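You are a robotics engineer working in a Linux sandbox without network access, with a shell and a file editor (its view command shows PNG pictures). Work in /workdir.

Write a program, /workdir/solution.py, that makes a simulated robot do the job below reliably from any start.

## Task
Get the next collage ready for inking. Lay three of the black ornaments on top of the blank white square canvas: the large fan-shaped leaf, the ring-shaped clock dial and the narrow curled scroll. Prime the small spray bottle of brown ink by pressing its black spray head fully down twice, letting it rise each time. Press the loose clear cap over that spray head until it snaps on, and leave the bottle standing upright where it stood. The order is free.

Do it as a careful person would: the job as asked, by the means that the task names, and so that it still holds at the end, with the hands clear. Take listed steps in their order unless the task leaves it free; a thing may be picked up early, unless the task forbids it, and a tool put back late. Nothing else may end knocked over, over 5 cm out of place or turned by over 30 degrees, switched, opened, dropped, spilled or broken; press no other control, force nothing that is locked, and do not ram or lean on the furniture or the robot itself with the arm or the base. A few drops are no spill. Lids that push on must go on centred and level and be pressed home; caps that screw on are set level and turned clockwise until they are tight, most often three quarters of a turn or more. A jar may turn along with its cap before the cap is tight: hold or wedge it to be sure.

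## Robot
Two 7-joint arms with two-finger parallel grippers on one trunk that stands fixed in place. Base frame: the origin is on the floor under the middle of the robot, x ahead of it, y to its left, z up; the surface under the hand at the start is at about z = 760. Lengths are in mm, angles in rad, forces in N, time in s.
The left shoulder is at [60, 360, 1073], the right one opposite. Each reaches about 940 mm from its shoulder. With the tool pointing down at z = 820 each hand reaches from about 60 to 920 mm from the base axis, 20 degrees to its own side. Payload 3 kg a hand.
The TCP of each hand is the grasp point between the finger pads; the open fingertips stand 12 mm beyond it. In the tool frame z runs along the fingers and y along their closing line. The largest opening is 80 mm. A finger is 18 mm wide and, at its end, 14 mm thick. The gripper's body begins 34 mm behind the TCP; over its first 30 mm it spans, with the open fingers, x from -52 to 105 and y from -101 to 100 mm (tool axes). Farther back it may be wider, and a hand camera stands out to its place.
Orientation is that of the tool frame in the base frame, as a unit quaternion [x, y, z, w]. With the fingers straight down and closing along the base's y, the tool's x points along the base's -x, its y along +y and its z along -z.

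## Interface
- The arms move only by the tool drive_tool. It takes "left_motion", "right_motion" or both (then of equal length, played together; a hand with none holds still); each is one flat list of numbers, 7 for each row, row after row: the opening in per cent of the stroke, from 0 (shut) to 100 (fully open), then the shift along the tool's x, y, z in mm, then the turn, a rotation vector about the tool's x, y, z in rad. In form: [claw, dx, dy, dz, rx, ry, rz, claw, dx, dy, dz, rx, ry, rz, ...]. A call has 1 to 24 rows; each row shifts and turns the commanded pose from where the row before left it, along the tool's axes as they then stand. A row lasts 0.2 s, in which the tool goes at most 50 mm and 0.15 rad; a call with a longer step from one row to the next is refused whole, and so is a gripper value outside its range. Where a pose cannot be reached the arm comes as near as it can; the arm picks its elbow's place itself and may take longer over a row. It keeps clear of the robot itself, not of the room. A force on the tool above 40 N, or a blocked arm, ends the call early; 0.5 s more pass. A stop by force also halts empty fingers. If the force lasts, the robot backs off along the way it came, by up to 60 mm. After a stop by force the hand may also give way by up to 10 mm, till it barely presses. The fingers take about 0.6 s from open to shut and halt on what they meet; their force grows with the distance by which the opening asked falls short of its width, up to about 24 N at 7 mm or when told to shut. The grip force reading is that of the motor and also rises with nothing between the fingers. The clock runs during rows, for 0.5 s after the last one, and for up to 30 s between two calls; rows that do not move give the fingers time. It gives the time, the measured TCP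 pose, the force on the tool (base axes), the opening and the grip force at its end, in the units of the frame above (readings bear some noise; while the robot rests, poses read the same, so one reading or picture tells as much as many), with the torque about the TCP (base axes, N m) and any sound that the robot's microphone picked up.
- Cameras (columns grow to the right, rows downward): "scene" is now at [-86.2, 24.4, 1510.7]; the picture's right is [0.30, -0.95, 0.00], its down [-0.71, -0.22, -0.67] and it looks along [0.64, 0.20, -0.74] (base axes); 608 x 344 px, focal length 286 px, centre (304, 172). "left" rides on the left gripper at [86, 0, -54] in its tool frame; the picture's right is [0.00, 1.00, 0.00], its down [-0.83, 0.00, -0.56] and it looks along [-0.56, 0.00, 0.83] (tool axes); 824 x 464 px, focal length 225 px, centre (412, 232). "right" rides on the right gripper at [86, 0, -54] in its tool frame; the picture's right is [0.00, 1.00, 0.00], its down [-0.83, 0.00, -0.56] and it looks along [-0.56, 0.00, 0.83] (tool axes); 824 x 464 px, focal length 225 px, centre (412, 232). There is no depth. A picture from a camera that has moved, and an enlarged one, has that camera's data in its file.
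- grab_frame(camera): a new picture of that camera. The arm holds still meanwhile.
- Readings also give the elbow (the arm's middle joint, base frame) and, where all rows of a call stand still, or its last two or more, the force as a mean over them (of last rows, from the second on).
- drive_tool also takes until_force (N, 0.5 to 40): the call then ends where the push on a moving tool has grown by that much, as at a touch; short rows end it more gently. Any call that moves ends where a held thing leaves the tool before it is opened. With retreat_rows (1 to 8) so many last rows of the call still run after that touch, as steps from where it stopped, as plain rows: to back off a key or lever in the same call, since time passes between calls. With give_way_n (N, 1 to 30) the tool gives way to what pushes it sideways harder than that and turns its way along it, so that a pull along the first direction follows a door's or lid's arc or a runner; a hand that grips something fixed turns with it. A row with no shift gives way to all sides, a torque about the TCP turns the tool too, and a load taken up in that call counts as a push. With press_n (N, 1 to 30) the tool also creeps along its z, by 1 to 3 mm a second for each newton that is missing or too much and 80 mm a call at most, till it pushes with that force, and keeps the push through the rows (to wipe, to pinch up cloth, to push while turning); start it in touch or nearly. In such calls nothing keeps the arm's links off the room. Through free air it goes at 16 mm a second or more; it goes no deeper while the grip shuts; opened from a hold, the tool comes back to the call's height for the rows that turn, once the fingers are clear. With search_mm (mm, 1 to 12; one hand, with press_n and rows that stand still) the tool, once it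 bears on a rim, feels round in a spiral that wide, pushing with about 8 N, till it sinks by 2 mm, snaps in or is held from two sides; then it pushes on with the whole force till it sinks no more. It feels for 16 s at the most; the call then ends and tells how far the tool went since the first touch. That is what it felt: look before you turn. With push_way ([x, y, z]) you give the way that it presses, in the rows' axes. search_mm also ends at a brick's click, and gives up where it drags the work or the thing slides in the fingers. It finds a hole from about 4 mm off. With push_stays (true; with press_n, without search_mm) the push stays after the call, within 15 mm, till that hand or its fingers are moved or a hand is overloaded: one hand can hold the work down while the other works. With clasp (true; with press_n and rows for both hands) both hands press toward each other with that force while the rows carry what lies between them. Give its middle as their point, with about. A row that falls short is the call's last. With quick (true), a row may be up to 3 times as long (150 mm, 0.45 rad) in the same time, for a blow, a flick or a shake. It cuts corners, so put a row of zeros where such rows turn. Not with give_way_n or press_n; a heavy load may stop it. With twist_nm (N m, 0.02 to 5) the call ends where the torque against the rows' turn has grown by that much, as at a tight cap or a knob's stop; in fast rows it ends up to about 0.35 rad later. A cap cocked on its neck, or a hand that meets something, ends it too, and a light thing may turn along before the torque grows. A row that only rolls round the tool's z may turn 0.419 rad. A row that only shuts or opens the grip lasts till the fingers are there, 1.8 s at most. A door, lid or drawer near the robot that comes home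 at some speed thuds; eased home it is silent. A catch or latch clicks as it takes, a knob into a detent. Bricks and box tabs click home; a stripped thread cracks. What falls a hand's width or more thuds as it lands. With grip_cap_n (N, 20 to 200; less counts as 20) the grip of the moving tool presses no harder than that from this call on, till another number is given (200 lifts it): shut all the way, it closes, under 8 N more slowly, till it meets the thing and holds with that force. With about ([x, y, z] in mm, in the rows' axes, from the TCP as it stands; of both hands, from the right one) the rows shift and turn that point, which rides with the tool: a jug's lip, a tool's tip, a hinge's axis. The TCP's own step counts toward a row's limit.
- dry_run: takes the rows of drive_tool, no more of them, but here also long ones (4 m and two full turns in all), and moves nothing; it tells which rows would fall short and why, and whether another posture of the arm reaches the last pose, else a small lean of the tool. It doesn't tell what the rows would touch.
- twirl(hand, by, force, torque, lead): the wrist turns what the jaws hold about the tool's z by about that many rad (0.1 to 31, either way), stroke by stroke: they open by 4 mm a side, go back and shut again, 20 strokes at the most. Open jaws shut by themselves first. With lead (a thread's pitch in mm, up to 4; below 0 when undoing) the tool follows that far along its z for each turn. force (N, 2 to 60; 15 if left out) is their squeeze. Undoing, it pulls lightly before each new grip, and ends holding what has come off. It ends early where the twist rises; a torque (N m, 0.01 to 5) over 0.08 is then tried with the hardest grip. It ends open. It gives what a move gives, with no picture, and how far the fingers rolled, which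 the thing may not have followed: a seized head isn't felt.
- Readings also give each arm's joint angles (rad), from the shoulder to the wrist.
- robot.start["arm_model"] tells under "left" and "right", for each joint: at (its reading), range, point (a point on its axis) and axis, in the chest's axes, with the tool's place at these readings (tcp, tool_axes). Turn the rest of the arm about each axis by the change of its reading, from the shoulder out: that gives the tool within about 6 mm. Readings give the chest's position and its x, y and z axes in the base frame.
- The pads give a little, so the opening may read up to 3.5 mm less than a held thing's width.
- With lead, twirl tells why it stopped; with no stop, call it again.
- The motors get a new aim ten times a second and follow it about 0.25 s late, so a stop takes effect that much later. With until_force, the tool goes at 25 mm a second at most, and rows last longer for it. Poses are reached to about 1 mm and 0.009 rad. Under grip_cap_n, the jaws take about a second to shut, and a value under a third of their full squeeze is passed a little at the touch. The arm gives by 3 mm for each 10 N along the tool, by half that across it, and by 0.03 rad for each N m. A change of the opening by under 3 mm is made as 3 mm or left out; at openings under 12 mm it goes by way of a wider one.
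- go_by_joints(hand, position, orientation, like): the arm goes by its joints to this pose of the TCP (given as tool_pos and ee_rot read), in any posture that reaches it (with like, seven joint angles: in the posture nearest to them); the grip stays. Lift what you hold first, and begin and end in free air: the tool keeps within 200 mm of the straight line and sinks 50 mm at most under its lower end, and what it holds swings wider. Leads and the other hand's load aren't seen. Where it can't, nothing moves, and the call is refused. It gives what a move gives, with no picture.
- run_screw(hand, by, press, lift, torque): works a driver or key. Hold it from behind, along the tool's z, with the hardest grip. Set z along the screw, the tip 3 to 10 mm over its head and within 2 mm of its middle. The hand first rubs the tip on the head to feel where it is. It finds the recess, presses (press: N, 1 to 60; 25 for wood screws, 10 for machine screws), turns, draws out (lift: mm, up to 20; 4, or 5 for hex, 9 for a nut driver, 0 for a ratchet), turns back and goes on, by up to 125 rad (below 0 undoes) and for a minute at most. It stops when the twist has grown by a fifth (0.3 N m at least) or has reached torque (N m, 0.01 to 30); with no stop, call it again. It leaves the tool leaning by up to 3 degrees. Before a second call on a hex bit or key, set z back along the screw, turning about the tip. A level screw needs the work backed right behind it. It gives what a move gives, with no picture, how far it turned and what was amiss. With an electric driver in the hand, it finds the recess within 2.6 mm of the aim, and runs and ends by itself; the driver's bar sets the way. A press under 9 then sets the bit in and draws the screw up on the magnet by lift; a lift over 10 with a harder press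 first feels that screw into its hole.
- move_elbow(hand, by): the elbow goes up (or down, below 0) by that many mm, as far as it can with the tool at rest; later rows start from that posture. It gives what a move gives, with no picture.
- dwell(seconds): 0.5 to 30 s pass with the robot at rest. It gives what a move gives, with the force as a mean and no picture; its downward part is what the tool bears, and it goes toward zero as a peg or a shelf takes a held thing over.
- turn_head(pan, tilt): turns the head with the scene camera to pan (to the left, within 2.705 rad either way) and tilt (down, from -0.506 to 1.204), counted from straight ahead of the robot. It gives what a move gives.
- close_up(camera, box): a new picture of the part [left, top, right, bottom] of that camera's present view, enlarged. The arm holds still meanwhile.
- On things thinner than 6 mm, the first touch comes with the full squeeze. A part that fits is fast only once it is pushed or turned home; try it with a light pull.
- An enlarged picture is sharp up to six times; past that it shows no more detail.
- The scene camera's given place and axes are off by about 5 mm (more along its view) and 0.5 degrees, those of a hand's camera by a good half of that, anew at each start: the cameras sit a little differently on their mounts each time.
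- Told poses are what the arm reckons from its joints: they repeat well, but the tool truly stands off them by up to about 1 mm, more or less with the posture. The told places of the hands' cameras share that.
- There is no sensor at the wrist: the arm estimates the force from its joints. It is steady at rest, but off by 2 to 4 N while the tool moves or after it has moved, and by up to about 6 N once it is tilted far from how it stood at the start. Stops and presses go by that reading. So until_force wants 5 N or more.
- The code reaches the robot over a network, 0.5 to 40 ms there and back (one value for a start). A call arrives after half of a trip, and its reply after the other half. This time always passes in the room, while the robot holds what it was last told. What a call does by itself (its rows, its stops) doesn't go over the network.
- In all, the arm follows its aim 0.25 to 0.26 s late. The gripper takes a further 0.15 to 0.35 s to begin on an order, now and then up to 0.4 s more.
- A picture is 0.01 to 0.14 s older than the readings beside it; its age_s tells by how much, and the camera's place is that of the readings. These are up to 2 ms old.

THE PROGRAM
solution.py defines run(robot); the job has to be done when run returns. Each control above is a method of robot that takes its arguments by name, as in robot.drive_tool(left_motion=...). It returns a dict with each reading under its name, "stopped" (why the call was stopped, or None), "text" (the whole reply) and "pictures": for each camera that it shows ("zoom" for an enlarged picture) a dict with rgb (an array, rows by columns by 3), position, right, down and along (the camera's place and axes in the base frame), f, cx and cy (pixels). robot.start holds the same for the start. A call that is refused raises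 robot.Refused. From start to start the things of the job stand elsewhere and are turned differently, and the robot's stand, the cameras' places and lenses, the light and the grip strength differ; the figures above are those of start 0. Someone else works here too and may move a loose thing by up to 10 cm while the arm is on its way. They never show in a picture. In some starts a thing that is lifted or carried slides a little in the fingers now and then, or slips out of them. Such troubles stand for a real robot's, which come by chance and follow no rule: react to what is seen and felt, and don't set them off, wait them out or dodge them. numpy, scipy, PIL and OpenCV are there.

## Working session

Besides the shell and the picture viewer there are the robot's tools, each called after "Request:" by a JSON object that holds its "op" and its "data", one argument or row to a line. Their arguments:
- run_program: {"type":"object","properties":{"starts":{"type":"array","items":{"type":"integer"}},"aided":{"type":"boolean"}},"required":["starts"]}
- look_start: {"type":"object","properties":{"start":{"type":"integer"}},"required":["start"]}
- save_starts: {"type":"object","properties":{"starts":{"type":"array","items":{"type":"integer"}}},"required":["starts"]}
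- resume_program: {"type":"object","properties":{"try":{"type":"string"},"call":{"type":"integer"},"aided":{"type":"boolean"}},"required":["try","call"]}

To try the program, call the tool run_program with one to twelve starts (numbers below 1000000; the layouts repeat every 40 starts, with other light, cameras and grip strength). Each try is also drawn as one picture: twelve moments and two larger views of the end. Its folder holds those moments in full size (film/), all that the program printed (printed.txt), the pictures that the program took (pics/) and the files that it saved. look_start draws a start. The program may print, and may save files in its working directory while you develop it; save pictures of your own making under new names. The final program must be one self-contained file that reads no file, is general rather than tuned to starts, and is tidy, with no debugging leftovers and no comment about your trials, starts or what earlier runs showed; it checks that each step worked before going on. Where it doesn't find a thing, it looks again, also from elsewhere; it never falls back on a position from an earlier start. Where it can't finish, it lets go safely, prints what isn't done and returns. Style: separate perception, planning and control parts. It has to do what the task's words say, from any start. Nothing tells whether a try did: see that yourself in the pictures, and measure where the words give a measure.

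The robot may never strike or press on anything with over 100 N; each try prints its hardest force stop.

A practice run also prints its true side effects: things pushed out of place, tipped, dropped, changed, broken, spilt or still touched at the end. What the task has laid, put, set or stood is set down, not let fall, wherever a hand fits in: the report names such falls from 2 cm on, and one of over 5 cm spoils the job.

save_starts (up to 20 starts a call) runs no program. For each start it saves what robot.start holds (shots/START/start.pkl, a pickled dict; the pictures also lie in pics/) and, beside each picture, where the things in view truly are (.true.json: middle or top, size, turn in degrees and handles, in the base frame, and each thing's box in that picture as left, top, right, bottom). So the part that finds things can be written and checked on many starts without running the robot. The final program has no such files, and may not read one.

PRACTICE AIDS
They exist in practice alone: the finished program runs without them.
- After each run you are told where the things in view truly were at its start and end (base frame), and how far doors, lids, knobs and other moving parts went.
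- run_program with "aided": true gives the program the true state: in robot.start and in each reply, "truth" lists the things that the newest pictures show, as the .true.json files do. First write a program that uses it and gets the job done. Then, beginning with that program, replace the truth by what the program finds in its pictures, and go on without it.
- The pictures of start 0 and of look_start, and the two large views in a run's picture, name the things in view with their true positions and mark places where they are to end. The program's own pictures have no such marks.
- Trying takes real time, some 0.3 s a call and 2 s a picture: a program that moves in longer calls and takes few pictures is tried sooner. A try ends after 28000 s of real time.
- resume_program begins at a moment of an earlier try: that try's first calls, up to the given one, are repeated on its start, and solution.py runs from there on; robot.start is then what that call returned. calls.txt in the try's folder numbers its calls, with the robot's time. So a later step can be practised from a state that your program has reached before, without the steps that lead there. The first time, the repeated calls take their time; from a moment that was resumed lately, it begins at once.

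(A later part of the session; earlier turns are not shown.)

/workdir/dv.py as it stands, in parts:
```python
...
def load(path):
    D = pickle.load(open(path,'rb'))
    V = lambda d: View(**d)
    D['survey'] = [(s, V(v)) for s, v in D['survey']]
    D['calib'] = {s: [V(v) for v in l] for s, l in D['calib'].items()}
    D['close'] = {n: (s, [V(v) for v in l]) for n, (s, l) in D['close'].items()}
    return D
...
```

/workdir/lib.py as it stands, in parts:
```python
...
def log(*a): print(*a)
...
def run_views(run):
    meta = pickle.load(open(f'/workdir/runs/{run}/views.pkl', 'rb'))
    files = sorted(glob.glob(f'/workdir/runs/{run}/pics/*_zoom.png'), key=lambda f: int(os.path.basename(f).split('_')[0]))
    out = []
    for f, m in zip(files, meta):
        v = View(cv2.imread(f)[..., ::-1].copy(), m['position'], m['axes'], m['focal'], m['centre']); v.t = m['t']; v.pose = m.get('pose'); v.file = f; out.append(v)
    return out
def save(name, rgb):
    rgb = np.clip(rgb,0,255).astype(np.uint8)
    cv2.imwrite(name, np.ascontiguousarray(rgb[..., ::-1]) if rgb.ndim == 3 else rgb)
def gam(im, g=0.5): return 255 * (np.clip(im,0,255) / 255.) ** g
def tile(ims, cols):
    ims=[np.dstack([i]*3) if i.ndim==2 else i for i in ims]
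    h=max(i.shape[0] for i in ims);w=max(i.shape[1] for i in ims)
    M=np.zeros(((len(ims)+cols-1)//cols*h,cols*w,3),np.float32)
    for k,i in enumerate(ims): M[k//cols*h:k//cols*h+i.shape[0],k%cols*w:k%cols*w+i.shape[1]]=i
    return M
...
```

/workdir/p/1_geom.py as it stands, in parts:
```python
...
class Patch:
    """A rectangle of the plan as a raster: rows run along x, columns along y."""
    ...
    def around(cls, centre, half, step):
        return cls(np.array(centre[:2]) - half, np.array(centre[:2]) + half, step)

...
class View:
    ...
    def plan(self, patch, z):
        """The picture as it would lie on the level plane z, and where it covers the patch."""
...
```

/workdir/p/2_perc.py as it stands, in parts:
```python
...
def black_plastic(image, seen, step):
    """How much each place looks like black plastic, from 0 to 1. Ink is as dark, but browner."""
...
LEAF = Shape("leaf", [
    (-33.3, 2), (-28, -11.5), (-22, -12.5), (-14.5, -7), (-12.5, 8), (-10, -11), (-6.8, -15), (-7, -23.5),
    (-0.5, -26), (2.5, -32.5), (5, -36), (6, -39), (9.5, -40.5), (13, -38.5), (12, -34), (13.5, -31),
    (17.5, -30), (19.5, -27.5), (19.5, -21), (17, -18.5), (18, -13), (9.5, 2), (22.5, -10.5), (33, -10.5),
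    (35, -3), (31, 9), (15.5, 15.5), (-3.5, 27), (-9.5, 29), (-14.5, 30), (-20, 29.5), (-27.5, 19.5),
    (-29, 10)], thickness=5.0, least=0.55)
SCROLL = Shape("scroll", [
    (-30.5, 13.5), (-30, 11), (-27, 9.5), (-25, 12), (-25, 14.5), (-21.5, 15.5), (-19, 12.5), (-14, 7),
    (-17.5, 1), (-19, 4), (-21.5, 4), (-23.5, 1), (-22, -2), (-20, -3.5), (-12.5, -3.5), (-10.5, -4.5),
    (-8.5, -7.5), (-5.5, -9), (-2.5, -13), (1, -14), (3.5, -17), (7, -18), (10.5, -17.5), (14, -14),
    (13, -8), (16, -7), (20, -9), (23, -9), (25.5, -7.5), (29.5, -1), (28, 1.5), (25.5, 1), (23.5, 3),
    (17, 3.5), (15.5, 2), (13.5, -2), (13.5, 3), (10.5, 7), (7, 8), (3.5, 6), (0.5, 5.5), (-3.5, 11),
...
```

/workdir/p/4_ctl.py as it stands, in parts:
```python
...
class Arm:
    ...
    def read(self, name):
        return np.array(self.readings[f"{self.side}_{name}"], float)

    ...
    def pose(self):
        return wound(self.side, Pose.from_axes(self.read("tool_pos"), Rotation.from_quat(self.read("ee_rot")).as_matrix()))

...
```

```bash
cd /workdir; cat p/4_ctl.py
```

```text
# ======================================================================
# Control
# ======================================================================

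class Trouble(Exception):
    """A step did not work out."""


class Missing(Trouble):
    """A thing is nowhere on the table."""


def grips_something(readings, side):
    return readings[f"{side}_gripper_force"] > 8.0 and readings[f"{side}_width"] > 4.0


def false_alarm(readings):
    """Whether a move was stopped for a thing that left a hand, although the hand still grips it."""
    reason = readings["stopped"] or ""
    return "left the tool" in reason and all(grips_something(readings, side) for side in SIGNS if f"{side} hand" in reason)


class Arm:
    """One arm with its gripper and camera."""

    def __init__(self, robot, side):
        self.robot, self.side, self.readings = robot, side, robot.start
        self.opening, self.sounds, self.taken = STROKE, [], None
        self.lens = View.from_picture(robot.start["pictures"][side])
        pose = self.pose
        self.eye, self.eye_axes = pose.axes.T @ (self.lens.position - pose.point), pose.axes.T @ self.lens.axes
        self.mount_error = np.zeros(6)

    def read(self, name):
        return np.array(self.readings[f"{self.side}_{name}"], float)

    @property
    def pose(self):
        return wound(self.side, Pose.from_axes(self.read("tool_pos"), Rotation.from_quat(self.read("ee_rot")).as_matrix()))

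    @property
    def push(self):
        return self.read("ft_force")[2]

    @property
    def width(self):
        return float(self.read("width"))

    @property
    def squeeze(self):
        return float(self.read("gripper_force"))

    @property
    def holds(self):
        return grips_something(self.readings, self.side)

    def heard(self, sound):
        return any(sound in line for line in self.sounds)

    def drive(self, steps, **options):
        """Plays steps (shift and turn in the tool's axes). Returns why they were cut short, or None."""
        for first in range(0, len(steps), 24):
            rows = [float(v) for step in steps[first:first + 24] for v in (100 * self.opening / STROKE, *step)]
            try:
                self.readings = self.robot.drive_tool(**{f"{self.side}_motion": rows}, **options)
            except self.robot.Refused as refusal:
                raise Trouble(f"a move was refused: {refusal}") from refusal
            self.sounds += [line for line in self.readings["text"].splitlines() if line.startswith("heard")]
            note(self)  #DEV
            if self.readings["stopped"]:
                return self.readings["stopped"]
        return None

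    def steps_through(self, goals, pace):
        steps, here = [], self.pose
        for goal in goals:
            goal = wound(self.side, goal)
            angle = abs(goal.yaw - here.yaw) + np.linalg.norm(goal.lean - here.lean)
            count = int(max(np.linalg.norm(goal.point - here.point) / pace, angle / 0.14)) + 1
            poses = [here.toward(goal, share) for share in np.linspace(0, 1, count + 1)]
            steps += [a.step_to(b) for a, b in zip(poses, poses[1:])]
            here = goal
        return steps

    def follow(self, goals, pace, rest=0, **options):
        """Moves in straight lines, pace mm to a row, and rests for some rows. Returns why it stopped, or None."""
        for _ in range(8):
            stopped = self.drive(self.steps_through(goals, pace) + [np.zeros(6)] * rest, **options)
            if not false_alarm(self.readings):
                break
            distances = [np.linalg.norm(goal.point - self.pose.point) for goal in goals]
            goals = goals[np.argmin(distances):] if goals else goals
        return stopped

    def go(self, *goals, pace=45.0, rest=0):
        stopped = self.follow(goals, pace, rest)
        if stopped:
            raise Trouble(f"the {self.side} arm was stopped: {stopped}")
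        if goals and np.linalg.norm(self.pose.point - goals[-1].point) > 25.0:
            raise Trouble(f"the {self.side} arm does not get to its goal")

    def can_come_to(self, pose):
        """Whether the arm could come in along its fingers to a pose, clear of the other arm."""
        poses = [self.pose, *plan_route(self.side, self.pose, backed_off(pose))[::3], backed_off(pose), pose]
        rows = [float(v) for a, b in zip(poses, poses[1:]) for v in (0.0, *a.step_to(b))]
        return "fall short" not in self.robot.dry_run(**{f"{self.side}_motion": rows})["text"]

    def straighten(self):
        """Brings an elbow that has wandered far aside back over the arm, before a joint comes to its end."""
        like = plain_posture(self.side, self.pose)
        STATE['swivel'] = max(STATE.get('swivel', 0), abs(self.read("joint angles") - like)[[0, 2]].max())  #DEV
        if abs(self.read("joint angles") - like)[[0, 2]].max() > 1.3:
            log('straighten', self.side, self.pose.point, self.read("joint angles"))  #DEV
            self.follow([self.pose.at_z(max(self.pose.point[2], CLEAR_Z + 70.0))], 45.0)
            with suppress(self.robot.Refused):
                self.readings = self.robot.go_by_joints(hand=self.side, position=self.read("tool_pos").tolist(),
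                                                        orientation=self.read("ee_rot").tolist(), like=like.tolist())
            log('   ->', self.pose.point, self.read("joint angles"))  #DEV

    def travel(self, goal, height=CLEAR_Z):
        """Rises to the height, crosses the table and comes down to the goal."""
        if not self.holds:
            self.straighten()
        start = self.pose
        start = start.at_z(max(start.point[2], height))
        self.go(start, *plan_route(self.side, start, goal.at_z(max(goal.point[2], height))), goal, rest=2)

    def settle(self, goal, within=0.5):
        for _ in range(4):
            if np.linalg.norm(self.pose.point - goal.point) < within:
                return
            self.go(goal, pace=15.0, rest=1)
        if np.linalg.norm(self.pose.point - goal.point) > 3.0:
            raise Trouble(f"the {self.side} arm does not get to its goal")

    def feel(self, goal, force=6.0, pace=2.0):
        """Moves gently toward the goal. Tells whether it touched something on the way."""
        stopped = self.follow([goal], pace, until_force=force)
        if stopped and "force" not in stopped:
            raise Trouble(f"the {self.side} arm was stopped: {stopped}")
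        return bool(stopped)

    def press(self, done, unloaded, limit, pace=1.3):
        """Presses straight down in small steps until done(), or until it pushes with the limit."""
        start = self.pose
        while not done() and self.push - unloaded < limit and start.point[2] - self.pose.point[2] < 15.0:
            if self.follow([self.pose.moved([*0.7 * (start.point - self.pose.point)[:2], -pace])], 5.0):
                return

    def ease_off(self, unloaded):
        for _ in range(4):
            if self.push - unloaded < 3.0:
                return
            self.go(self.pose.raised((self.push - unloaded) / 2.6), pace=4.0)

    def jaws(self, opening):
        self.opening = float(np.clip(opening, 0.0, STROKE))
        self.go(rest=2)

    def shut_on(self, width):
        """Shuts the fingers with all their force. Tells whether they hold a thing of about this width."""
        self.taken = self.pose
        self.jaws(0.0)
        return abs(self.width - width) < 4.5

    def pinch(self, width):
        """Closes the fingers step by step on a thing of about this width. Tells whether they hold it."""
        self.taken = self.pose
        for opening in np.arange(width + 1.6, width - 19.0, -3.2):
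            self.opening = min(opening, STROKE)
            stopped = self.drive([np.zeros(6)] * 2)
            log('  pinch', opening, self.width, self.squeeze, self.pose.point[2] - TIP, self.push)  #DEV
            if (stopped and "left the tool" not in stopped) or self.width < width - 9.0:
                return False
            if self.holds and (self.squeeze > 19.0 or self.width - self.opening > 5.5):
                return True
        return False

    def withdraw(self):
        self.go(self.pose.raised(12.0), pace=6.0)
        self.go(within_reach(self.side, self.pose.at_z(max(self.pose.point[2], CLEAR_Z))))

    def recover(self):
        """Gets clear after a trouble. What the hand still holds is set down where it was taken."""
        for _ in range(4):
            with suppress(Trouble):
                self.withdraw()
                if self.holds:
                    self.straighten()
                    self.travel(self.taken.raised(20.0))
                    self.feel(self.taken.raised(1.5), force=5.0)
                    self.jaws(self.width + 12.0)
                    self.withdraw()
                return

    def hold_down(self, pose):
        """Comes in along the fingers and presses their shut tips on the table."""
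        self.jaws(0.0)
        self.travel(backed_off(pose))
        self.go(pose.raised(12.0), pace=30.0, rest=1)
        unloaded = self.push
        self.feel(pose.raised(-6.0))
        self.press(lambda: False, unloaded, limit=10.0, pace=2.0)

    def leave(self):
        self.go(self.pose.raised(12.0), pace=6.0)
        self.go(backed_off(self.pose))
        self.park()

    def park(self):
        sign = SIGNS[self.side]
        self.travel(Pose([200.0, sign * 680.0, 1100.0], sign))

    def with_eye_at(self, eye, yaw, pitch=0.0):
        pose = Pose.pitched(eye, yaw, pitch)
        return pose.moved(-pose.axes @ self.eye)

    def viewing_pose(self, point, height, back=0.0, aside=(0.0,)):
        """A pose from which the camera looks down on a point, and that it can step aside from."""
        def cost(pose):
            steps = at_height(np.outer(aside, heading(pose.yaw + np.pi / 2)), 0.0)
            return (shortfall(reach(self.side, pose, pose.point + steps).min(), 50.0, 8.0)
                    + 0.1 * abs(wound(self.side, pose).yaw - self.pose.yaw) + 5.0 * np.linalg.norm(pose.lean))

        return min((self.with_eye_at(at_height(point[:2] - back * heading(yaw), height), yaw, pitch)
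                    for yaw in YAWS for pitch in (0.0, -0.15, 0.15, -0.3, -0.5)), key=cost)

    def look(self, points):
        """An enlarged view of the part of the camera's picture that holds these points."""
        pose, size = self.pose, np.array(self.lens.rgb.shape[1::-1], float)
        camera = View(None, pose.point + pose.axes @ self.eye, pose.axes @ self.eye_axes, self.lens.focal, self.lens.centre)
        pixels = np.clip(camera.project(points), 0, size)
        half = size / 2 * max(np.max(np.ptp(pixels, axis=0) / size), 1 / 6)
        middle = np.clip((pixels.min(axis=0) + pixels.max(axis=0)) / 2, half, size - half)
        reply = self.robot.close_up(camera=self.side, box=[int(round(v)) for v in (*(middle - half), *(middle + half))])
        return keep(reply, View.from_picture(reply["pictures"]["zoom"]).corrected(self.mount_error))  #DEV
        return View.from_picture(reply["pictures"]["zoom"]).corrected(self.mount_error)

    def calibrate(self):
        """Finds how the camera sits on the hand by viewing the work surface from several sides."""
        sign = SIGNS[self.side]
        for x, y in ((620.0, 60.0), (680.0, 150.0), (560.0, -10.0)):
            spot, views = np.array([x, sign * y, TABLE_Z + 1.0]), []
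            for yaw, height, back in ((0.9, 260, 0), (-0.5, 220, 120), (-1.9, 320, 20), (-3.2, 240, 40)):
                eye = at_height(spot[:2] - back * heading(sign * yaw), TABLE_Z + height)
                self.travel(self.with_eye_at(eye, sign * yaw))
                views.append(self.look(square(spot, 75.0)))
            error = fit_mount_error(views, spot)
            if error is not None:
                self.mount_error = error
                return


Target = namedtuple("Target", "name search inspect least")


def in_each(search):
    return lambda views: merge([candidate for view in views for candidate in search(view)])


class Scout:
    """Shares the table between the arms and finds things with their cameras."""

    def __init__(self, robot):
        self.arms = {side: Arm(robot, side) for side in SHOULDERS}
        self.at_work, self.overview = "right", []
        self.targets = {
            "canvas": Target("canvas", search_canvas, self.inspect_canvas, 0.45),
            "bottle": Target("bottle", in_each(search_bottle), self.inspect_bottle, 0.6),
            "cap": Target("cap", in_each(search_cap), self.inspect_cap, 1.1),
            **{shape.name: Target(shape.name, in_each(partial(search_ornament, shape)),
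                                  partial(self.inspect_ornament, shape), 0.75 * shape.least) for shape in SHAPES}}

    @property
    def arm(self):
        return self.arms[self.at_work]

    @property
    def other_arm(self):
        return next(arm for side, arm in self.arms.items() if side != self.at_work)

    def use(self, side):
        if side != self.at_work:
            self.arm.park()
            self.at_work = side
        return self.arms[side]

    def arm_for(self, *points):
        """The arm that reaches all these points with the most ease, or the one that holds something."""
        def cost(side):
            room = min(reach(side, Pose(point, middle_yaw(side, point))) for point in points)
            return max(60.0 - room, 0.0) + 10.0 * (side != self.at_work)

        return self.arm if self.arm.holds else self.use(min(SHOULDERS, key=cost))

    def survey(self):
        """Calibrates both cameras and takes wide views of the table."""
        for side, y in (("left", 240.0), ("right", -220.0)):
            arm = self.use(side)
            arm.calibrate()
            for x in (640.0, 450.0, 260.0):
                arm.travel(arm.with_eye_at([x, y, TABLE_Z + 420.0], 0.0))
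                corners = [[x + ahead, y + left] for ahead in (-75, 150) for left in (-270, 270)]
                self.overview.append(arm.look(at_height(corners, TABLE_Z)))

    def look_around(self, place, half=150.0):
        """A view from right above that takes in the surroundings of a place."""
        place = at_height(place, TABLE_Z)
        arm = self.arm_for(at_height(place, TABLE_Z + 200.0))
        arm.travel(arm.viewing_pose(place, TABLE_Z + 340.0, back=half - 75.0))
        return arm.look(square(place, half))

    def likely_places(self, target, last, around):
        def best_in(views, count):
            found = target.search(views)[:count] if views else []
            log('search', target.name, [(round(s, 2), p[:2].round()) for s, p in found])  #DEV
            return [place for score, place in found if score > target.least]

        if last is not None:
            yield last
            yield from best_in([self.look_around(last)], 3)
        yield from best_in(self.overview, 3)
        stations = [np.array([x, y]) for x in (300.0, 450.0, 600.0, 750.0) for y in np.arange(-450.0, 451.0, 180.0)]
        start = next(place[:2] for place in (last, around, np.array([500.0, 0.0])) if place is not None)
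        for station in sorted(stations, key=lambda station: np.linalg.norm(station - start)):
            yield from best_in([self.look_around(station)], 2)

    def find(self, name, last=None, around=None):
        """Looks for a thing where it last was, then near there, then all over the table."""
        target, tried = self.targets[name], []
        for place in self.likely_places(target, last, around):
            if sum(np.linalg.norm(place[:2] - other[:2]) < 15.0 for other in tried) < 2:
                tried.append(place)
                found = target.inspect(place)
                if found is not None:
                    return found
        raise Missing(f"the {name} was not found")

    def find_sheet(self, ornament):
        """The sheet that an ornament is caught in. Most of it lies on the side away from the covered spot."""
        middle = ornament.centre - 3.5 * (ornament.covered - ornament.centre)
        return locate_sheet(self.look_around(middle, 190.0), middle, ornament.covered)

    def inspect_canvas(self, place):
        arm = self.arm_for(at_height(place, TABLE_Z + 200.0))
        arm.travel(arm.viewing_pose(place, TABLE_Z + 300.0, back=80.0))
        canvas = locate_canvas(arm.look(square(at_height(place, Canvas.TOP), 125.0)), place)
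        log('canvas', canvas and (canvas.centre, np.degrees(canvas.angle), canvas.match), true('blank canvas'))  #DEV
        return canvas if canvas is not None and canvas.match > 0.55 else None

    def inspect_disc(self, place, radius):
        """The centre of a dark disc, seen from exactly above it."""
        arm = self.arm_for(place)
        for _ in range(3):
            arm.travel(arm.viewing_pose(place, max(place[2] + 190.0, CLEAR_Z + 55.0)))
            centre, size, match = locate_disc(arm.look(square(place, 26.0)), place, radius, 12.0)
            log('disc', centre, size, match, true('brown ink mister' if radius > 12 else 'brown ink mister clear overcap'))  #DEV
            if match < 0.35:
                return None
            if np.linalg.norm(centre - place) < 2.5:
                return centre if match > 0.55 and abs(size - radius) < 1.0 else None
            place = centre
        return None

    def inspect_cap(self, place):
        return self.inspect_disc(place, CAP_RADIUS)

    def inspect_bottle(self, place):
        centre = self.inspect_disc(place, COLLAR_RADIUS)
        if centre is None:
            return None
        arm = self.arm
        arm.travel(arm.pose.moved(at_height(-80.0 * heading(arm.pose.yaw), 0.0)))
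        return centre if self.still_there("bottle", centre, 4.0) else None

    def still_there(self, name, place, within):
        """Whether the camera, from where it is now, shows the bottle or the cap at this place."""
        corners = np.vstack([square(at_height(place, z), 30.0) for z in (TABLE_Z, place[2] + 20.0)])
        target = self.targets[name]
        found = target.search([self.arm.look(corners)])
        log('still', name, [(round(s, 2), (p - place)[:2].round(1)) for s, p in found[:3]])  #DEV
        return any(score > 0.45 * target.least and np.linalg.norm((spot - place)[:2]) < within for score, spot in found)

    def inspect_ornament(self, shape, place):
        arm = self.arm_for(place)
        pose = arm.viewing_pose(place, CLEAR_Z + 60.0, back=15.0, aside=(-80.0, 0.0, 80.0))
        arm.travel(pose)
        views = [arm.look(square(place, 58.0))]
        guess = locate_ornament(shape, views, place, 58.0)
        log('glance', shape.name, guess and (guess.centre, guess.match))  #DEV
        if guess is None or guess.match < 0.7 * shape.least:
            return None
        for aside in (-80.0, 80.0):
            arm.travel(pose.moved(at_height(aside * heading(pose.yaw + np.pi / 2), 0.0)))
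            views.append(arm.look(square(guess.centre, 50.0)))
        ornament = locate_ornament(shape, views, guess.centre, 50.0)
        log('ornament', shape.name, ornament and (ornament.centre, np.degrees(ornament.tip), ornament.match), true(shape.name))  #DEV
        return ornament if ornament is not None and ornament.match > shape.least else None
```

```bash
cd /workdir; sed -n 150,205p p/2_perc.py; echo ------; cut -c1-170 runs/040_start50/log.txt | grep -v "pinch \|  covered\|stroke" | sed -n 20,140p
```

```text
    (35, -3), (31, 9), (15.5, 15.5), (-3.5, 27), (-9.5, 29), (-14.5, 30), (-20, 29.5), (-27.5, 19.5),
    (-29, 10)], thickness=5.0, least=0.55)
SCROLL = Shape("scroll", [
    (-30.5, 13.5), (-30, 11), (-27, 9.5), (-25, 12), (-25, 14.5), (-21.5, 15.5), (-19, 12.5), (-14, 7),
    (-17.5, 1), (-19, 4), (-21.5, 4), (-23.5, 1), (-22, -2), (-20, -3.5), (-12.5, -3.5), (-10.5, -4.5),
    (-8.5, -7.5), (-5.5, -9), (-2.5, -13), (1, -14), (3.5, -17), (7, -18), (10.5, -17.5), (14, -14),
    (13, -8), (16, -7), (20, -9), (23, -9), (25.5, -7.5), (29.5, -1), (28, 1.5), (25.5, 1), (23.5, 3),
    (17, 3.5), (15.5, 2), (13.5, -2), (13.5, 3), (10.5, 7), (7, 8), (3.5, 6), (0.5, 5.5), (-3.5, 11),
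    (-14.5, 17.5), (-20, 18.5), (-23.5, 18)], thickness=4.0, least=0.55)
DIAL = Shape("dial", circle(28.8), thickness=3.0, least=0.3, rings=(19.2, 27.5))
SHAPES = (DIAL, LEAF, SCROLL)


class Ornament:
    """A shape as it lies: centre, turn in the plan (face down, it is mirrored), tip and how well it matched."""

    def __init__(self, shape, centre, spin, tip=(0.0, 0.0), match=0.0):
        self.shape, self.centre, self.spin = shape, np.array(centre, float), np.array(spin)
        self.tip, self.match, self.covered = np.array(tip, float), match, None

    def place(self, points):
        return self.centre + at_height(points @ self.spin.T, 0.0) @ turn([*self.tip, 0.0]).T

    @property
    def rim(self):
        return self.place(self.shape.rim)

    def nudged(self, by):
        return Ornament(self.shape, self.centre + by[:3], turn2(by[3]) @ self.spin, self.tip + by[4:6], self.match)


def correlate(raster, step, probes, weights):
    """The real part of the weighted sum over the probes, for each place that they may be centred on."""
    half = int(abs(probes).max() / step) + 2
    kernel = np.zeros((2 * half + 1, 2 * half + 1), np.complex64)
    cells = probes / step + half
    base = np.floor(cells).astype(int)
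    for corner in ((0, 0), (0, 1), (1, 0), (1, 1)):
        np.add.at(kernel, tuple((base + corner).T), weights * np.prod(1 - abs(cells - base - corner), axis=1))

    def run_filter(part):
        return cv2.filter2D(part(raster).astype(np.float32), -1, part(kernel).copy(), borderType=cv2.BORDER_CONSTANT)

    return run_filter(np.real) - run_filter(np.imag) if np.iscomplexobj(raster) else run_filter(np.real)


def peaks(score, patch, apart, count):
    """The highest local maxima of a map, as (score, cell)."""
    top = (score == ndimage.maximum_filter(score, int(2 * apart / patch.step) | 1)) & (score > 0.01)
    cells = sorted(map(tuple, np.argwhere(top)), key=lambda cell: -score[cell])
    return [(float(score[cell]), cell) for cell in cells[:count]]


def match_shape(shape, raster, patch, every, count):
    """The best places of a shape in its map of evidence, as (score, centre, variant)."""
    raster = ndimage.gaussian_filter(raster, 0.3 * every)[::every, ::every]
------
145 hook 0.11 -1.05 (-0.55 0.05 -0.06) 1.40
149 hooked 1.35 6.50
150   level 2.82 6.20
151   level 3.69 6.70
152   level 4.80 4.90
156    !! right (420.20 -120 865.50) None (heard: snap)
156 pressed 7.70 17.30 True
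160    [truth] brown ink mister clear overcap (422 -120 866) -> (419 -122 856) 0
160 still bottle ((2.26 (-2.10 -2.80)) (0.02 (67.50 -20.40)))
160 search leaf ((0.57 (681 76)) (0.36 (201 97)) (0.34 (201 -86)))
179 glance leaf ((679.35 76.19 763) 0.13)
182 search leaf ((0.22 (441 -109)) (0.20 (666 -250)))
186 search leaf ((0.21 (678 79)) (0.18 (680 -112)))
191 search leaf ((0.19 (780 -171)) (0.18 (642 -255)))
195 search leaf ((0.27 (591 302)) (0.27 (551 335)))
208 search leaf ((0.50 (678 76)) (0.34 (201 -75)))
221 glance leaf ((679.91 76.12 763) 0.12)
225 search leaf ((0.34 (198 6)) (0.33 (200 71)))
239 search leaf ((0.25 (828 -35)) (0.23 (700 -12)))
255 search leaf ((0.32 (533 343)) (0.27 (617 311)))
269 search leaf ((0.25 (196 -285)) (0.23 (199 -416)))
279 search leaf ((0.40 (680 80)) (0.32 (644 360)))
290 search leaf ((0.31 (582 -499)) (0.19 (667 -250)))
301 search leaf ((0.30 (633 356)) (0.28 (550 319)))
312 search leaf ((0.40 (199 -178)) (0.25 (471 -98)))
321 search leaf ((0.39 (198 176)) (0.32 (613 286)))
333 search leaf ((0.36 (547 -499)) (0.19 (659 -252)))
347 search leaf ((0.31 (614 362)) (0.27 (546 313)))
358 search leaf ((0.23 (636 -445)) (0.20 (205 -463)))
366 search leaf ((0.32 (603 270)) (0.29 (645 345)))
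374 search leaf ((0.19 (662 -280)) (0.18 (637 -248)))
384 search leaf ((0.31 (834 524)) (0.29 (628 345)))
392 search leaf ((0.34 (672 -450)) (0.16 (181 -394)))
398 search leaf ((0.32 (650 340)) (0.29 (583 297)))
407 search leaf ((0.21 (546 -439)) (0.15 (857 -588)))
419 search leaf ((0.20 (611 372)) (0.16 (695 353)))
419 TROUBLE find the leaf was not found
422 search scroll ((0.55 (700 -8)) (0.38 (615 -474)) (0.38 (189 91)))
437 glance scroll ((698.61 -6.55 763) 0.20)
439 search scroll ((0.27 (394 -138)) (0.17 (574 -106)))
443 search scroll ((0.39 (544 303)) (0.35 (387 -196)))
447 search scroll ((0.56 (700 -8)) (0.33 (646 -261)))
451 glance scroll ((700.69 -7.28 763) 0.44)
455 ornament scroll ((700.55 -7.21 761.58) (1.52 -1.35) 0.62) (true (700 -8 763) -90 0)
455 search canvas ((0.80 (368 258)) (0.38 (752 68)) (0.36 (780 349)))
461 canvas ((368 258.50 777) 70 0.70) (true (369 258 768) -109 0)
461 search dial ((0.63 (611 86)) (0.21 (837 -288)) (0.19 (555 -114)))
478 glance dial ((611.79 87.91 762.04) 0.75)
482 ornament dial ((611.87 87.83 761.64) (-0.36 0.17) 0.74) (true (612 87 763) -110 0)
482   lies -15.36 0.01 -241.33 71.65
482 pick dial left (611.88 87.83 772.44) 5.06 0.00 57.58 183.42
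488 again (-0.26 -0.02 0.72) 0.70 0.74
492 touch (0.68 0.09) 764.80 2.10
493 TROUBLE lay the fingers do not close on the dial
498    [truth] acanthus leaf ornament (682 72 764) -> (690 75 764) 0
498 canvas ((368 258.50 777) 70 0.81) (true (369 258 768) -109 0)
502 glance dial ((611.75 87.49 763.48) 0.74)
506 ornament dial ((611.60 87.54 762.09) (0.67 0.48) 0.74) (true (612 87 763) -110 0)
506   lies -14.91 0.01 -241.17 70.85
506 pick dial left (611.61 87.54 772.89) 4.71 0.00 57.58 183.61
510 again (0.07 -0.20 -0.70) 0.68 0.74
514 touch (0.82 0.16) 765.20 2.30
515 TROUBLE lay the fingers do not close on the dial
520 canvas ((369 258.50 777) 70 0.81) (true (369 258 768) -109 0)
524 glance dial ((611.76 87.73 762.93) 0.75)
528 ornament dial ((611.61 87.50 761.89) (-0.30 0.20) 0.74) (true (612 87 763) -110 0)
528   lies -15.11 0.01 -240.26 70.84
528 pick dial left (611.61 87.51 772.69) 5.41 0.00 57.58 183.56
533 again (-0.25 0.49 1.15) 0.71 0.74
537 touch (0.73 0.21) 762.30 2.30
541 lifted 56.30 19.00
541 place (415.14 280.02 789.30) 5.41 (0 0) 86.04 284.63
544    [truth] clock dial ornament (612 87 763) -> (416 280 867) 0
544   shows 0.74
544   blank 2647.50 0.00
548 down (-0.14 -0.02 3.20) 1.80 56.30
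555    [truth] clock dial ornament (416 280 867) -> (416 278 778) 0
555 canvas ((368 258.50 777) 70 0.82) (true (369 258 768) -109 0)
558 glance dial ((415.95 278.38 778.32) 0.83)
563 ornament dial ((415.91 278.10 777.82) (-0.40 -0.25) 0.83) (true (416 278 778) -110 0)
563   lies 0.82 0.01 7.89 197.48
563 search leaf ((0.57 (681 76)) (0.36 (201 97)) (0.34 (201 -86)))
574 glance leaf ((687.40 78.19 763) 0.15)
577 search leaf ((0.32 (190 98)) (0.31 (204 -136)))
581 search leaf ((0.34 (687 80)) (0.28 (183 258)))
585 search leaf ((0.32 (196 41)) (0.28 (200 -6)))
589 search leaf ((0.27 (570 278)) (0.25 (541 310)))
602 search leaf ((0.44 (685 78)) (0.35 (200 -68)))
616 glance leaf ((687.27 78.15 763) 0.12)
619 search leaf ((0.34 (198 4)) (0.33 (200 68)))
634 search leaf ((0.25 (827 -34)) (0.24 (700 -13)))
650 search leaf ((0.33 (535 343)) (0.29 (618 311)))
662 search leaf ((0.24 (196 -285)) (0.23 (200 -412)))
672 search leaf ((0.33 (601 286)) (0.33 (687 82)))
683 search leaf ((0.33 (586 -499)) (0.19 (658 -252)))
695 search leaf ((0.31 (634 357)) (0.28 (550 319)))
705 search leaf ((0.40 (204 -178)) (0.25 (472 -98)))
715 search leaf ((0.38 (198 176)) (0.34 (614 285)))
727 search leaf ((0.35 (550 -499)) (0.19 (643 -253)))
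741 search leaf ((0.31 (622 357)) (0.27 (620 303)))
752 search leaf ((0.24 (637 -445)) (0.23 (205 -459)))
760 search leaf ((0.32 (603 270)) (0.29 (645 345)))
769 search leaf ((0.17 (664 -282)) (0.17 (664 -248)))
778 search leaf ((0.30 (832 523)) (0.29 (627 346)))
787 search leaf ((0.33 (669 -446)) (0.16 (183 -390)))
794 search leaf ((0.30 (649 339)) (0.28 (583 297)))
803 search leaf ((0.20 (546 -439)) (0.15 (852 -586)))
814 search leaf ((0.20 (599 374)) (0.16 (696 349)))
814 TROUBLE lay the leaf was not found
817   lies -15.42 0.04 -356.34 209.84
825 glance scroll ((698.60 -7.51 761.58) 0.32)
827 search scroll ((0.39 (565 285)) (0.35 (699 -7)) (0.34 (791 -111)))
827 search scroll ((0.55 (700 -8)) (0.38 (615 -474)) (0.38 (189 91)))
839 glance scroll ((700.19 -7.66 763) 0.69)
843 ornament scroll ((699.75 -8 761.26) (7.75 -2.46) 0.71) (true (700 -8 763) -90 0)
843   lies -15.74 0.14 -355.70 209.65
843 pick scroll left (697.65 -7.48 771.54) 4.47 0.00 61.57 64.19
848 again (-0.17 -0.21 0) 0.53 0.71
852 touch (0.72 -0.31) 762.00 1.90
858 lifted 60.30 25.40
858 place (391.05 199.03 789.30) 5.06 (0 0) 90.11 243.23
```

```bash
cd /workdir; cat > t9.py <<'E'
from lib import *
V = run_views('040_start50')
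ims=[]
for t,near,shape in ((179,(679,76,763),LEAF),(437,(700,-8,763),SCROLL),(451,(700,-8,763),SCROLL),(839,(700,-8,763),SCROLL)):
    v = min(V,key=lambda v:abs(v.t-t))
    print(v.t, v.pose[0], v.position, v.file)
    patch = Patch.around(np.array(near,float),58,0.3)
    im,seen = v.plan(patch,763)
    ims += [im, gam(im), 255*black_plastic(im,seen,0.3)]
save('v/a.png', tile(ims,3))
E
python t9.py
```

```text
178.9 left [677.62  61.35 990.67] /workdir/runs/040_start50/pics/154_zoom.png
436.6 left [712.67  -2.6  988.58] /workdir/runs/040_start50/pics/254_zoom.png
450.6 left [713.87  -3.3  990.17] /workdir/runs/040_start50/pics/262_zoom.png
838.7 left [714.77  -3.1  989.87] /workdir/runs/040_start50/pics/434_zoom.png
```

View /workdir/v/a.png

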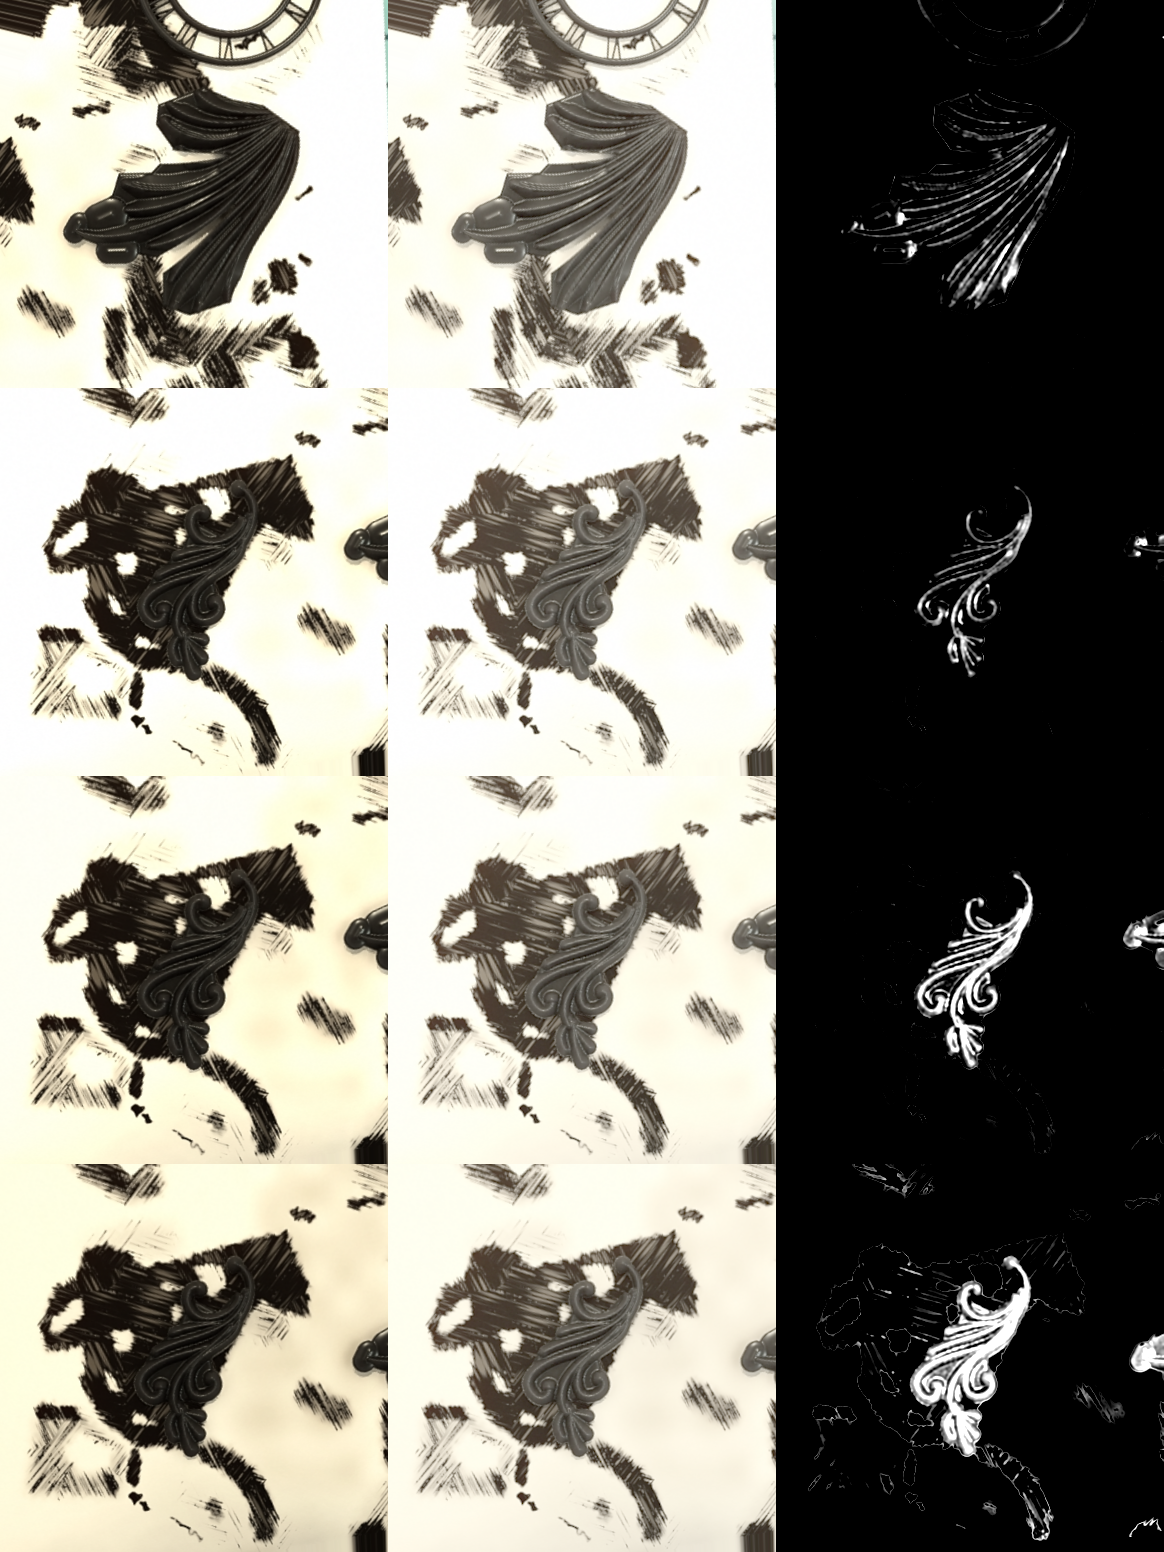

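```bash
cd /workdir; ls runs | wc -l; ls runs | tr '\n' ' ' | cut -c1-3000; nproc; cat > mkset.py <<'E'
from lib import *
import re
out=[]
for d in sorted(glob.glob('runs/0[2-9]*_start*')):
    if not os.path.exists(d+'/views.pkl'): continue
    run=os.path.basename(d)
    L=open(d+'/log.txt').read().split('\n')
    meta=pickle.load(open(d+'/views.pkl','rb'))
    files = sorted(glob.glob(f'{d}/pics/*_zoom.png'), key=lambda f: int(os.path.basename(f).split('_')[0]))
    if len(files)!=len(meta): print('skip',run,len(files),len(meta)); continue
    truth={}
    for l in L:
        m=re.match(r'(\d+) ornament (leaf|scroll) .*\(true \((\S+) (\S+) (\S+)\)',l)
        if m: truth.setdefault(m[2],[]).append((int(m[1]),np.array([float(m[k]) for k in (3,4,5)])))
    for l in L:
        m=re.match(r'(\d+) glance (leaf|scroll) \(\((\S+) (\S+) (\S+)\) (\S+)\)',l)
        if not m: continue
        t=int(m[1]); c=np.array([float(m[k]) for k in (3,4,5)])
        tr=[p for tt,p in truth.get(m[2],[]) if np.linalg.norm(p[:2]-c[:2])<10]
        if run=='040_start50' and m[2]=='leaf': tr=[np.array([682,72,764.]) if t<490 else np.array([690,75,764.])]
        k=int(np.argmin([abs(x['t']-t) for x in meta]))
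        out.append(dict(run=run,t=t,shape=m[2],centre=c,match=float(m[6]),true=tr[0] if tr else None,file=files[k],meta=meta[k]))
pickle.dump(out,open('glances.pkl','wb'))
print(len(out), sum(o['true'] is not None for o in out), len({o['run'].split('start')[1] for o in out}))
for o in out:
    if (o['true'] is not None and o['match']<0.62) or o['true'] is None: print(o['run'],o['t'],o['shape'],o['centre'],o['match'],o['true'])
E
python mkset.py
```

```text
90
002_start1 003_start4 004_start11 004_start12 005_start4 006_start0 006_start9 007_start9 008_start0 008_start11 008_start12 008_start2 008_start44 008_start5 008_start56 008_start7 009_start4 009_start7 010_start4 010_start7 011_start4 012_start4 013_start4 014_start4 015_start0 016_start4 017_start4 018_start4 019_start1 019_start4 020_start1 021_start1 022_start1 022_start12 022_start2 022_start9 023_start12 024_start12 025_start12 026_start12 027_start12 028_start12 029_start12 030_start11 030_start16 030_start52 030_start9 031_start11 032_start0 032_start3 032_start5 032_start6 032_start7 032_start8 033_start10 033_start11 033_start13 033_start14 033_start15 033_start17 033_start18 033_start19 034_start11 034_start13 034_start41 034_start42 034_start44 034_start56 035_start11 036_start11 037_start11 038_start11 038_start45 038_start46 038_start47 038_start48 038_start49 038_start51 038_start53 039_start11 040_start11 040_start12 040_start45 040_start50 040_start54 040_start55 040_start57 040_start58 040_start91 040_start92 
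2
skip 026_start12 6 5
skip 027_start12 6 5
skip 035_start11 3 2
skip 036_start11 3 2
skip 037_start11 3 2
415 368 38
022_start1 182 leaf [680.75 127.26 763.  ] 0.56 [682. 122. 764.]
022_start12 295 leaf [690.3  206.25 761.37] 0.25 None
022_start12 354 scroll [691.99 114.71 761.83] 0.34 None
022_start9 444 scroll [808.48 -65.11 761.62] 0.56 [809. -64. 763.]
022_start9 483 scroll [805.32 -63.63 761.58] 0.57 [800. -58. 763.]
022_start9 513 scroll [817.12 -66.43 767.42] 0.48 [809. -64. 763.]
022_start9 524 scroll [896.11 -96.82 763.  ] 0.45 None
022_start9 538 scroll [817.   -66.55 763.  ] 0.5 [809. -64. 763.]
022_start9 580 scroll [893.62 -83.27 763.  ] 0.47 None
030_start11 511 scroll [711.81 -53.64 760.87] 0.26 None
030_start11 525 scroll [692.76 -61.91 763.  ] 0.26 [700. -58. 763.]
030_start11 551 scroll [801.57 -78.09 763.  ] 0.41 None
030_start11 567 scroll [681.9  -63.05 760.87] 0.26 None
030_start11 574 scroll [630.92 309.19 763.  ] 0.43 None
030_start11 589 scroll [682.1  -62.86 763.  ] 0.27 None
030_start11 615 scroll [691.18 -60.38 760.87] 0.28 [700. -58. 763.]
030_start11 628 scroll [682.3  -62.73 763.  ] 0.23 None
030_start11 655 scroll [690.91 -60.52 760.87] 0.25 [700. -58. 763.]
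030_start11 672 scroll [682.36 -62.88 763.  ] 0.23 None
030_start11 718 scroll [721.86 -46.67 760.87] 0.26 None
030_start11 725 scroll [836.99 140.57 763.  ] 0.34 None
030_start11 738 scroll [681.9  -63.06 763.  ] 0.25 None
030_start11 766 scroll [700.73 -62.83 760.87] 0.26 [700. -58. 763.]
030_start11 782 scroll [701.26 -62.83 763.  ] 0.24 [700. -58. 763.]
030_start11 809 scroll [801.77 -78.46 763.  ] 0.42 None
030_start11 828 scroll [710.44 -67.92 760.87] 0.27 None
030_start11 836 scroll [836.36 140.24 763.  ] 0.35 None
030_start11 847 scroll [709.58 -68.42 763.  ] 0.26 None
030_start11 873 scroll [670.75 -46.96 760.87] 0.29 None
030_start11 880 scroll [836.93 140.28 763.  ] 0.35 None
030_start11 890 scroll [721.05 -47.12 763.  ] 0.29 None
030_start11 916 scroll [800.98 -78.74 763.  ] 0.41 None
030_start11 932 scroll [721.67 -47.   760.87] 0.27 None
030_start11 940 scroll [836.92 140.4  763.  ] 0.35 None
030_start11 950 scroll [721.71 -47.44 763.  ] 0.29 None
030_start11 976 scroll [804.52 -76.63 763.  ] 0.41 None
030_start11 992 scroll [699.86 -63.15 760.87] 0.27 [700. -58. 763.]
030_start11 999 scroll [836.31 140.35 763.  ] 0.34 None
030_start11 1009 scroll [691.12 -60.06 763.  ] 0.27 [700. -58. 763.]
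030_start11 1034 scroll [804.58 -76.35 763.  ] 0.41 None
030_start11 1051 scroll [700.55 -63.14 760.87] 0.28 [700. -58. 763.]
030_start11 1064 scroll [682.87 -61.55 763.  ] 0.24 None
030_start11 1091 scroll [682.45 -61.53 760.87] 0.23 None
030_start11 1104 scroll [684.04 -63.62 763.  ] 0.24 None
030_start11 1128 scroll [802.15 -79.19 763.  ] 0.42 None
030_start11 1145 scroll [700.4  -62.89 760.87] 0.26 [700. -58. 763.]
030_start11 1158 scroll [684.   -63.27 763.  ] 0.24 None
030_start11 1180 scroll [ 706.98 -166.71  763.  ] 0.25 None
030_start11 1187 scroll [801.63 -78.34 763.  ] 0.42 None
030_start11 1203 scroll [690.87 -60.55 760.87] 0.27 [700. -58. 763.]
030_start11 1217 scroll [682.08 -62.9  763.  ] 0.25 None
030_start11 1243 scroll [801.54 -78.03 763.  ] 0.41 None
032_start3 205 scroll [700.21  -8.34 763.  ] 0.61 [700.  -8. 763.]
032_start3 314 scroll [700.11  -9.85 762.06] 0.61 [700.  -8. 763.]
033_start11 602 scroll [701.17 -57.02 762.18] 0.61 [700. -58. 763.]
033_start13 397 scroll [333.91 388.89 779.  ] 0.57 [333. 388. 781.]
033_start13 406 scroll [333.71 388.77 779.72] 0.55 [333. 388. 781.]
033_start13 439 scroll [332.67 384.95 779.  ] 0.54 [333. 388. 781.]
033_start13 521 scroll [354.1  352.53 778.8 ] 0.3 None
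033_start13 527 scroll [372.63 314.87 763.  ] 0.48 [370. 314. 782.]
033_start13 575 scroll [371.99 300.97 779.38] 0.6 [371. 301. 782.]
038_start11 573 leaf [718.63  -3.32 761.41] 0.32 None
038_start11 644 scroll [720.36  -3.11 761.75] 0.43 [718.  -4. 763.]
040_start50 179 leaf [679.35  76.19 763.  ] 0.13 [682.  72. 764.]
040_start50 221 leaf [679.91  76.12 763.  ] 0.12 [682.  72. 764.]
040_start50 437 scroll [698.61  -6.55 763.  ] 0.2 [700.  -8. 763.]
040_start50 451 scroll [700.69  -7.28 763.  ] 0.44 [700.  -8. 763.]
040_start50 574 leaf [687.4   78.19 763.  ] 0.15 [690.  75. 764.]
040_start50 616 leaf [687.27  78.15 763.  ] 0.12 [690.  75. 764.]
040_start50 825 scroll [698.6   -7.51 761.58] 0.32 [700.  -8. 763.]
040_start54 306 leaf [425.06 272.9  763.  ] 0.47 [420. 271. 781.]
040_start91 352 leaf [690.17  46.34 761.89] 0.17 None
040_start91 365 leaf [690.06  46.67 763.  ] 0.17 None
040_start91 484 scroll [672.64 -36.73 762.28] 0.24 None
040_start91 497 scroll [672.88 -32.42 763.  ] 0.25 None
040_start91 499 scroll [610.22  22.9  763.  ] 0.28 None
040_start91 501 scroll [602.01   8.91 763.  ] 0.35 None
040_start92 441 leaf [660.18 161.44 762.52] 0.34 None
040_start92 503 scroll [672.92 114.63 762.57] 0.27 None
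```

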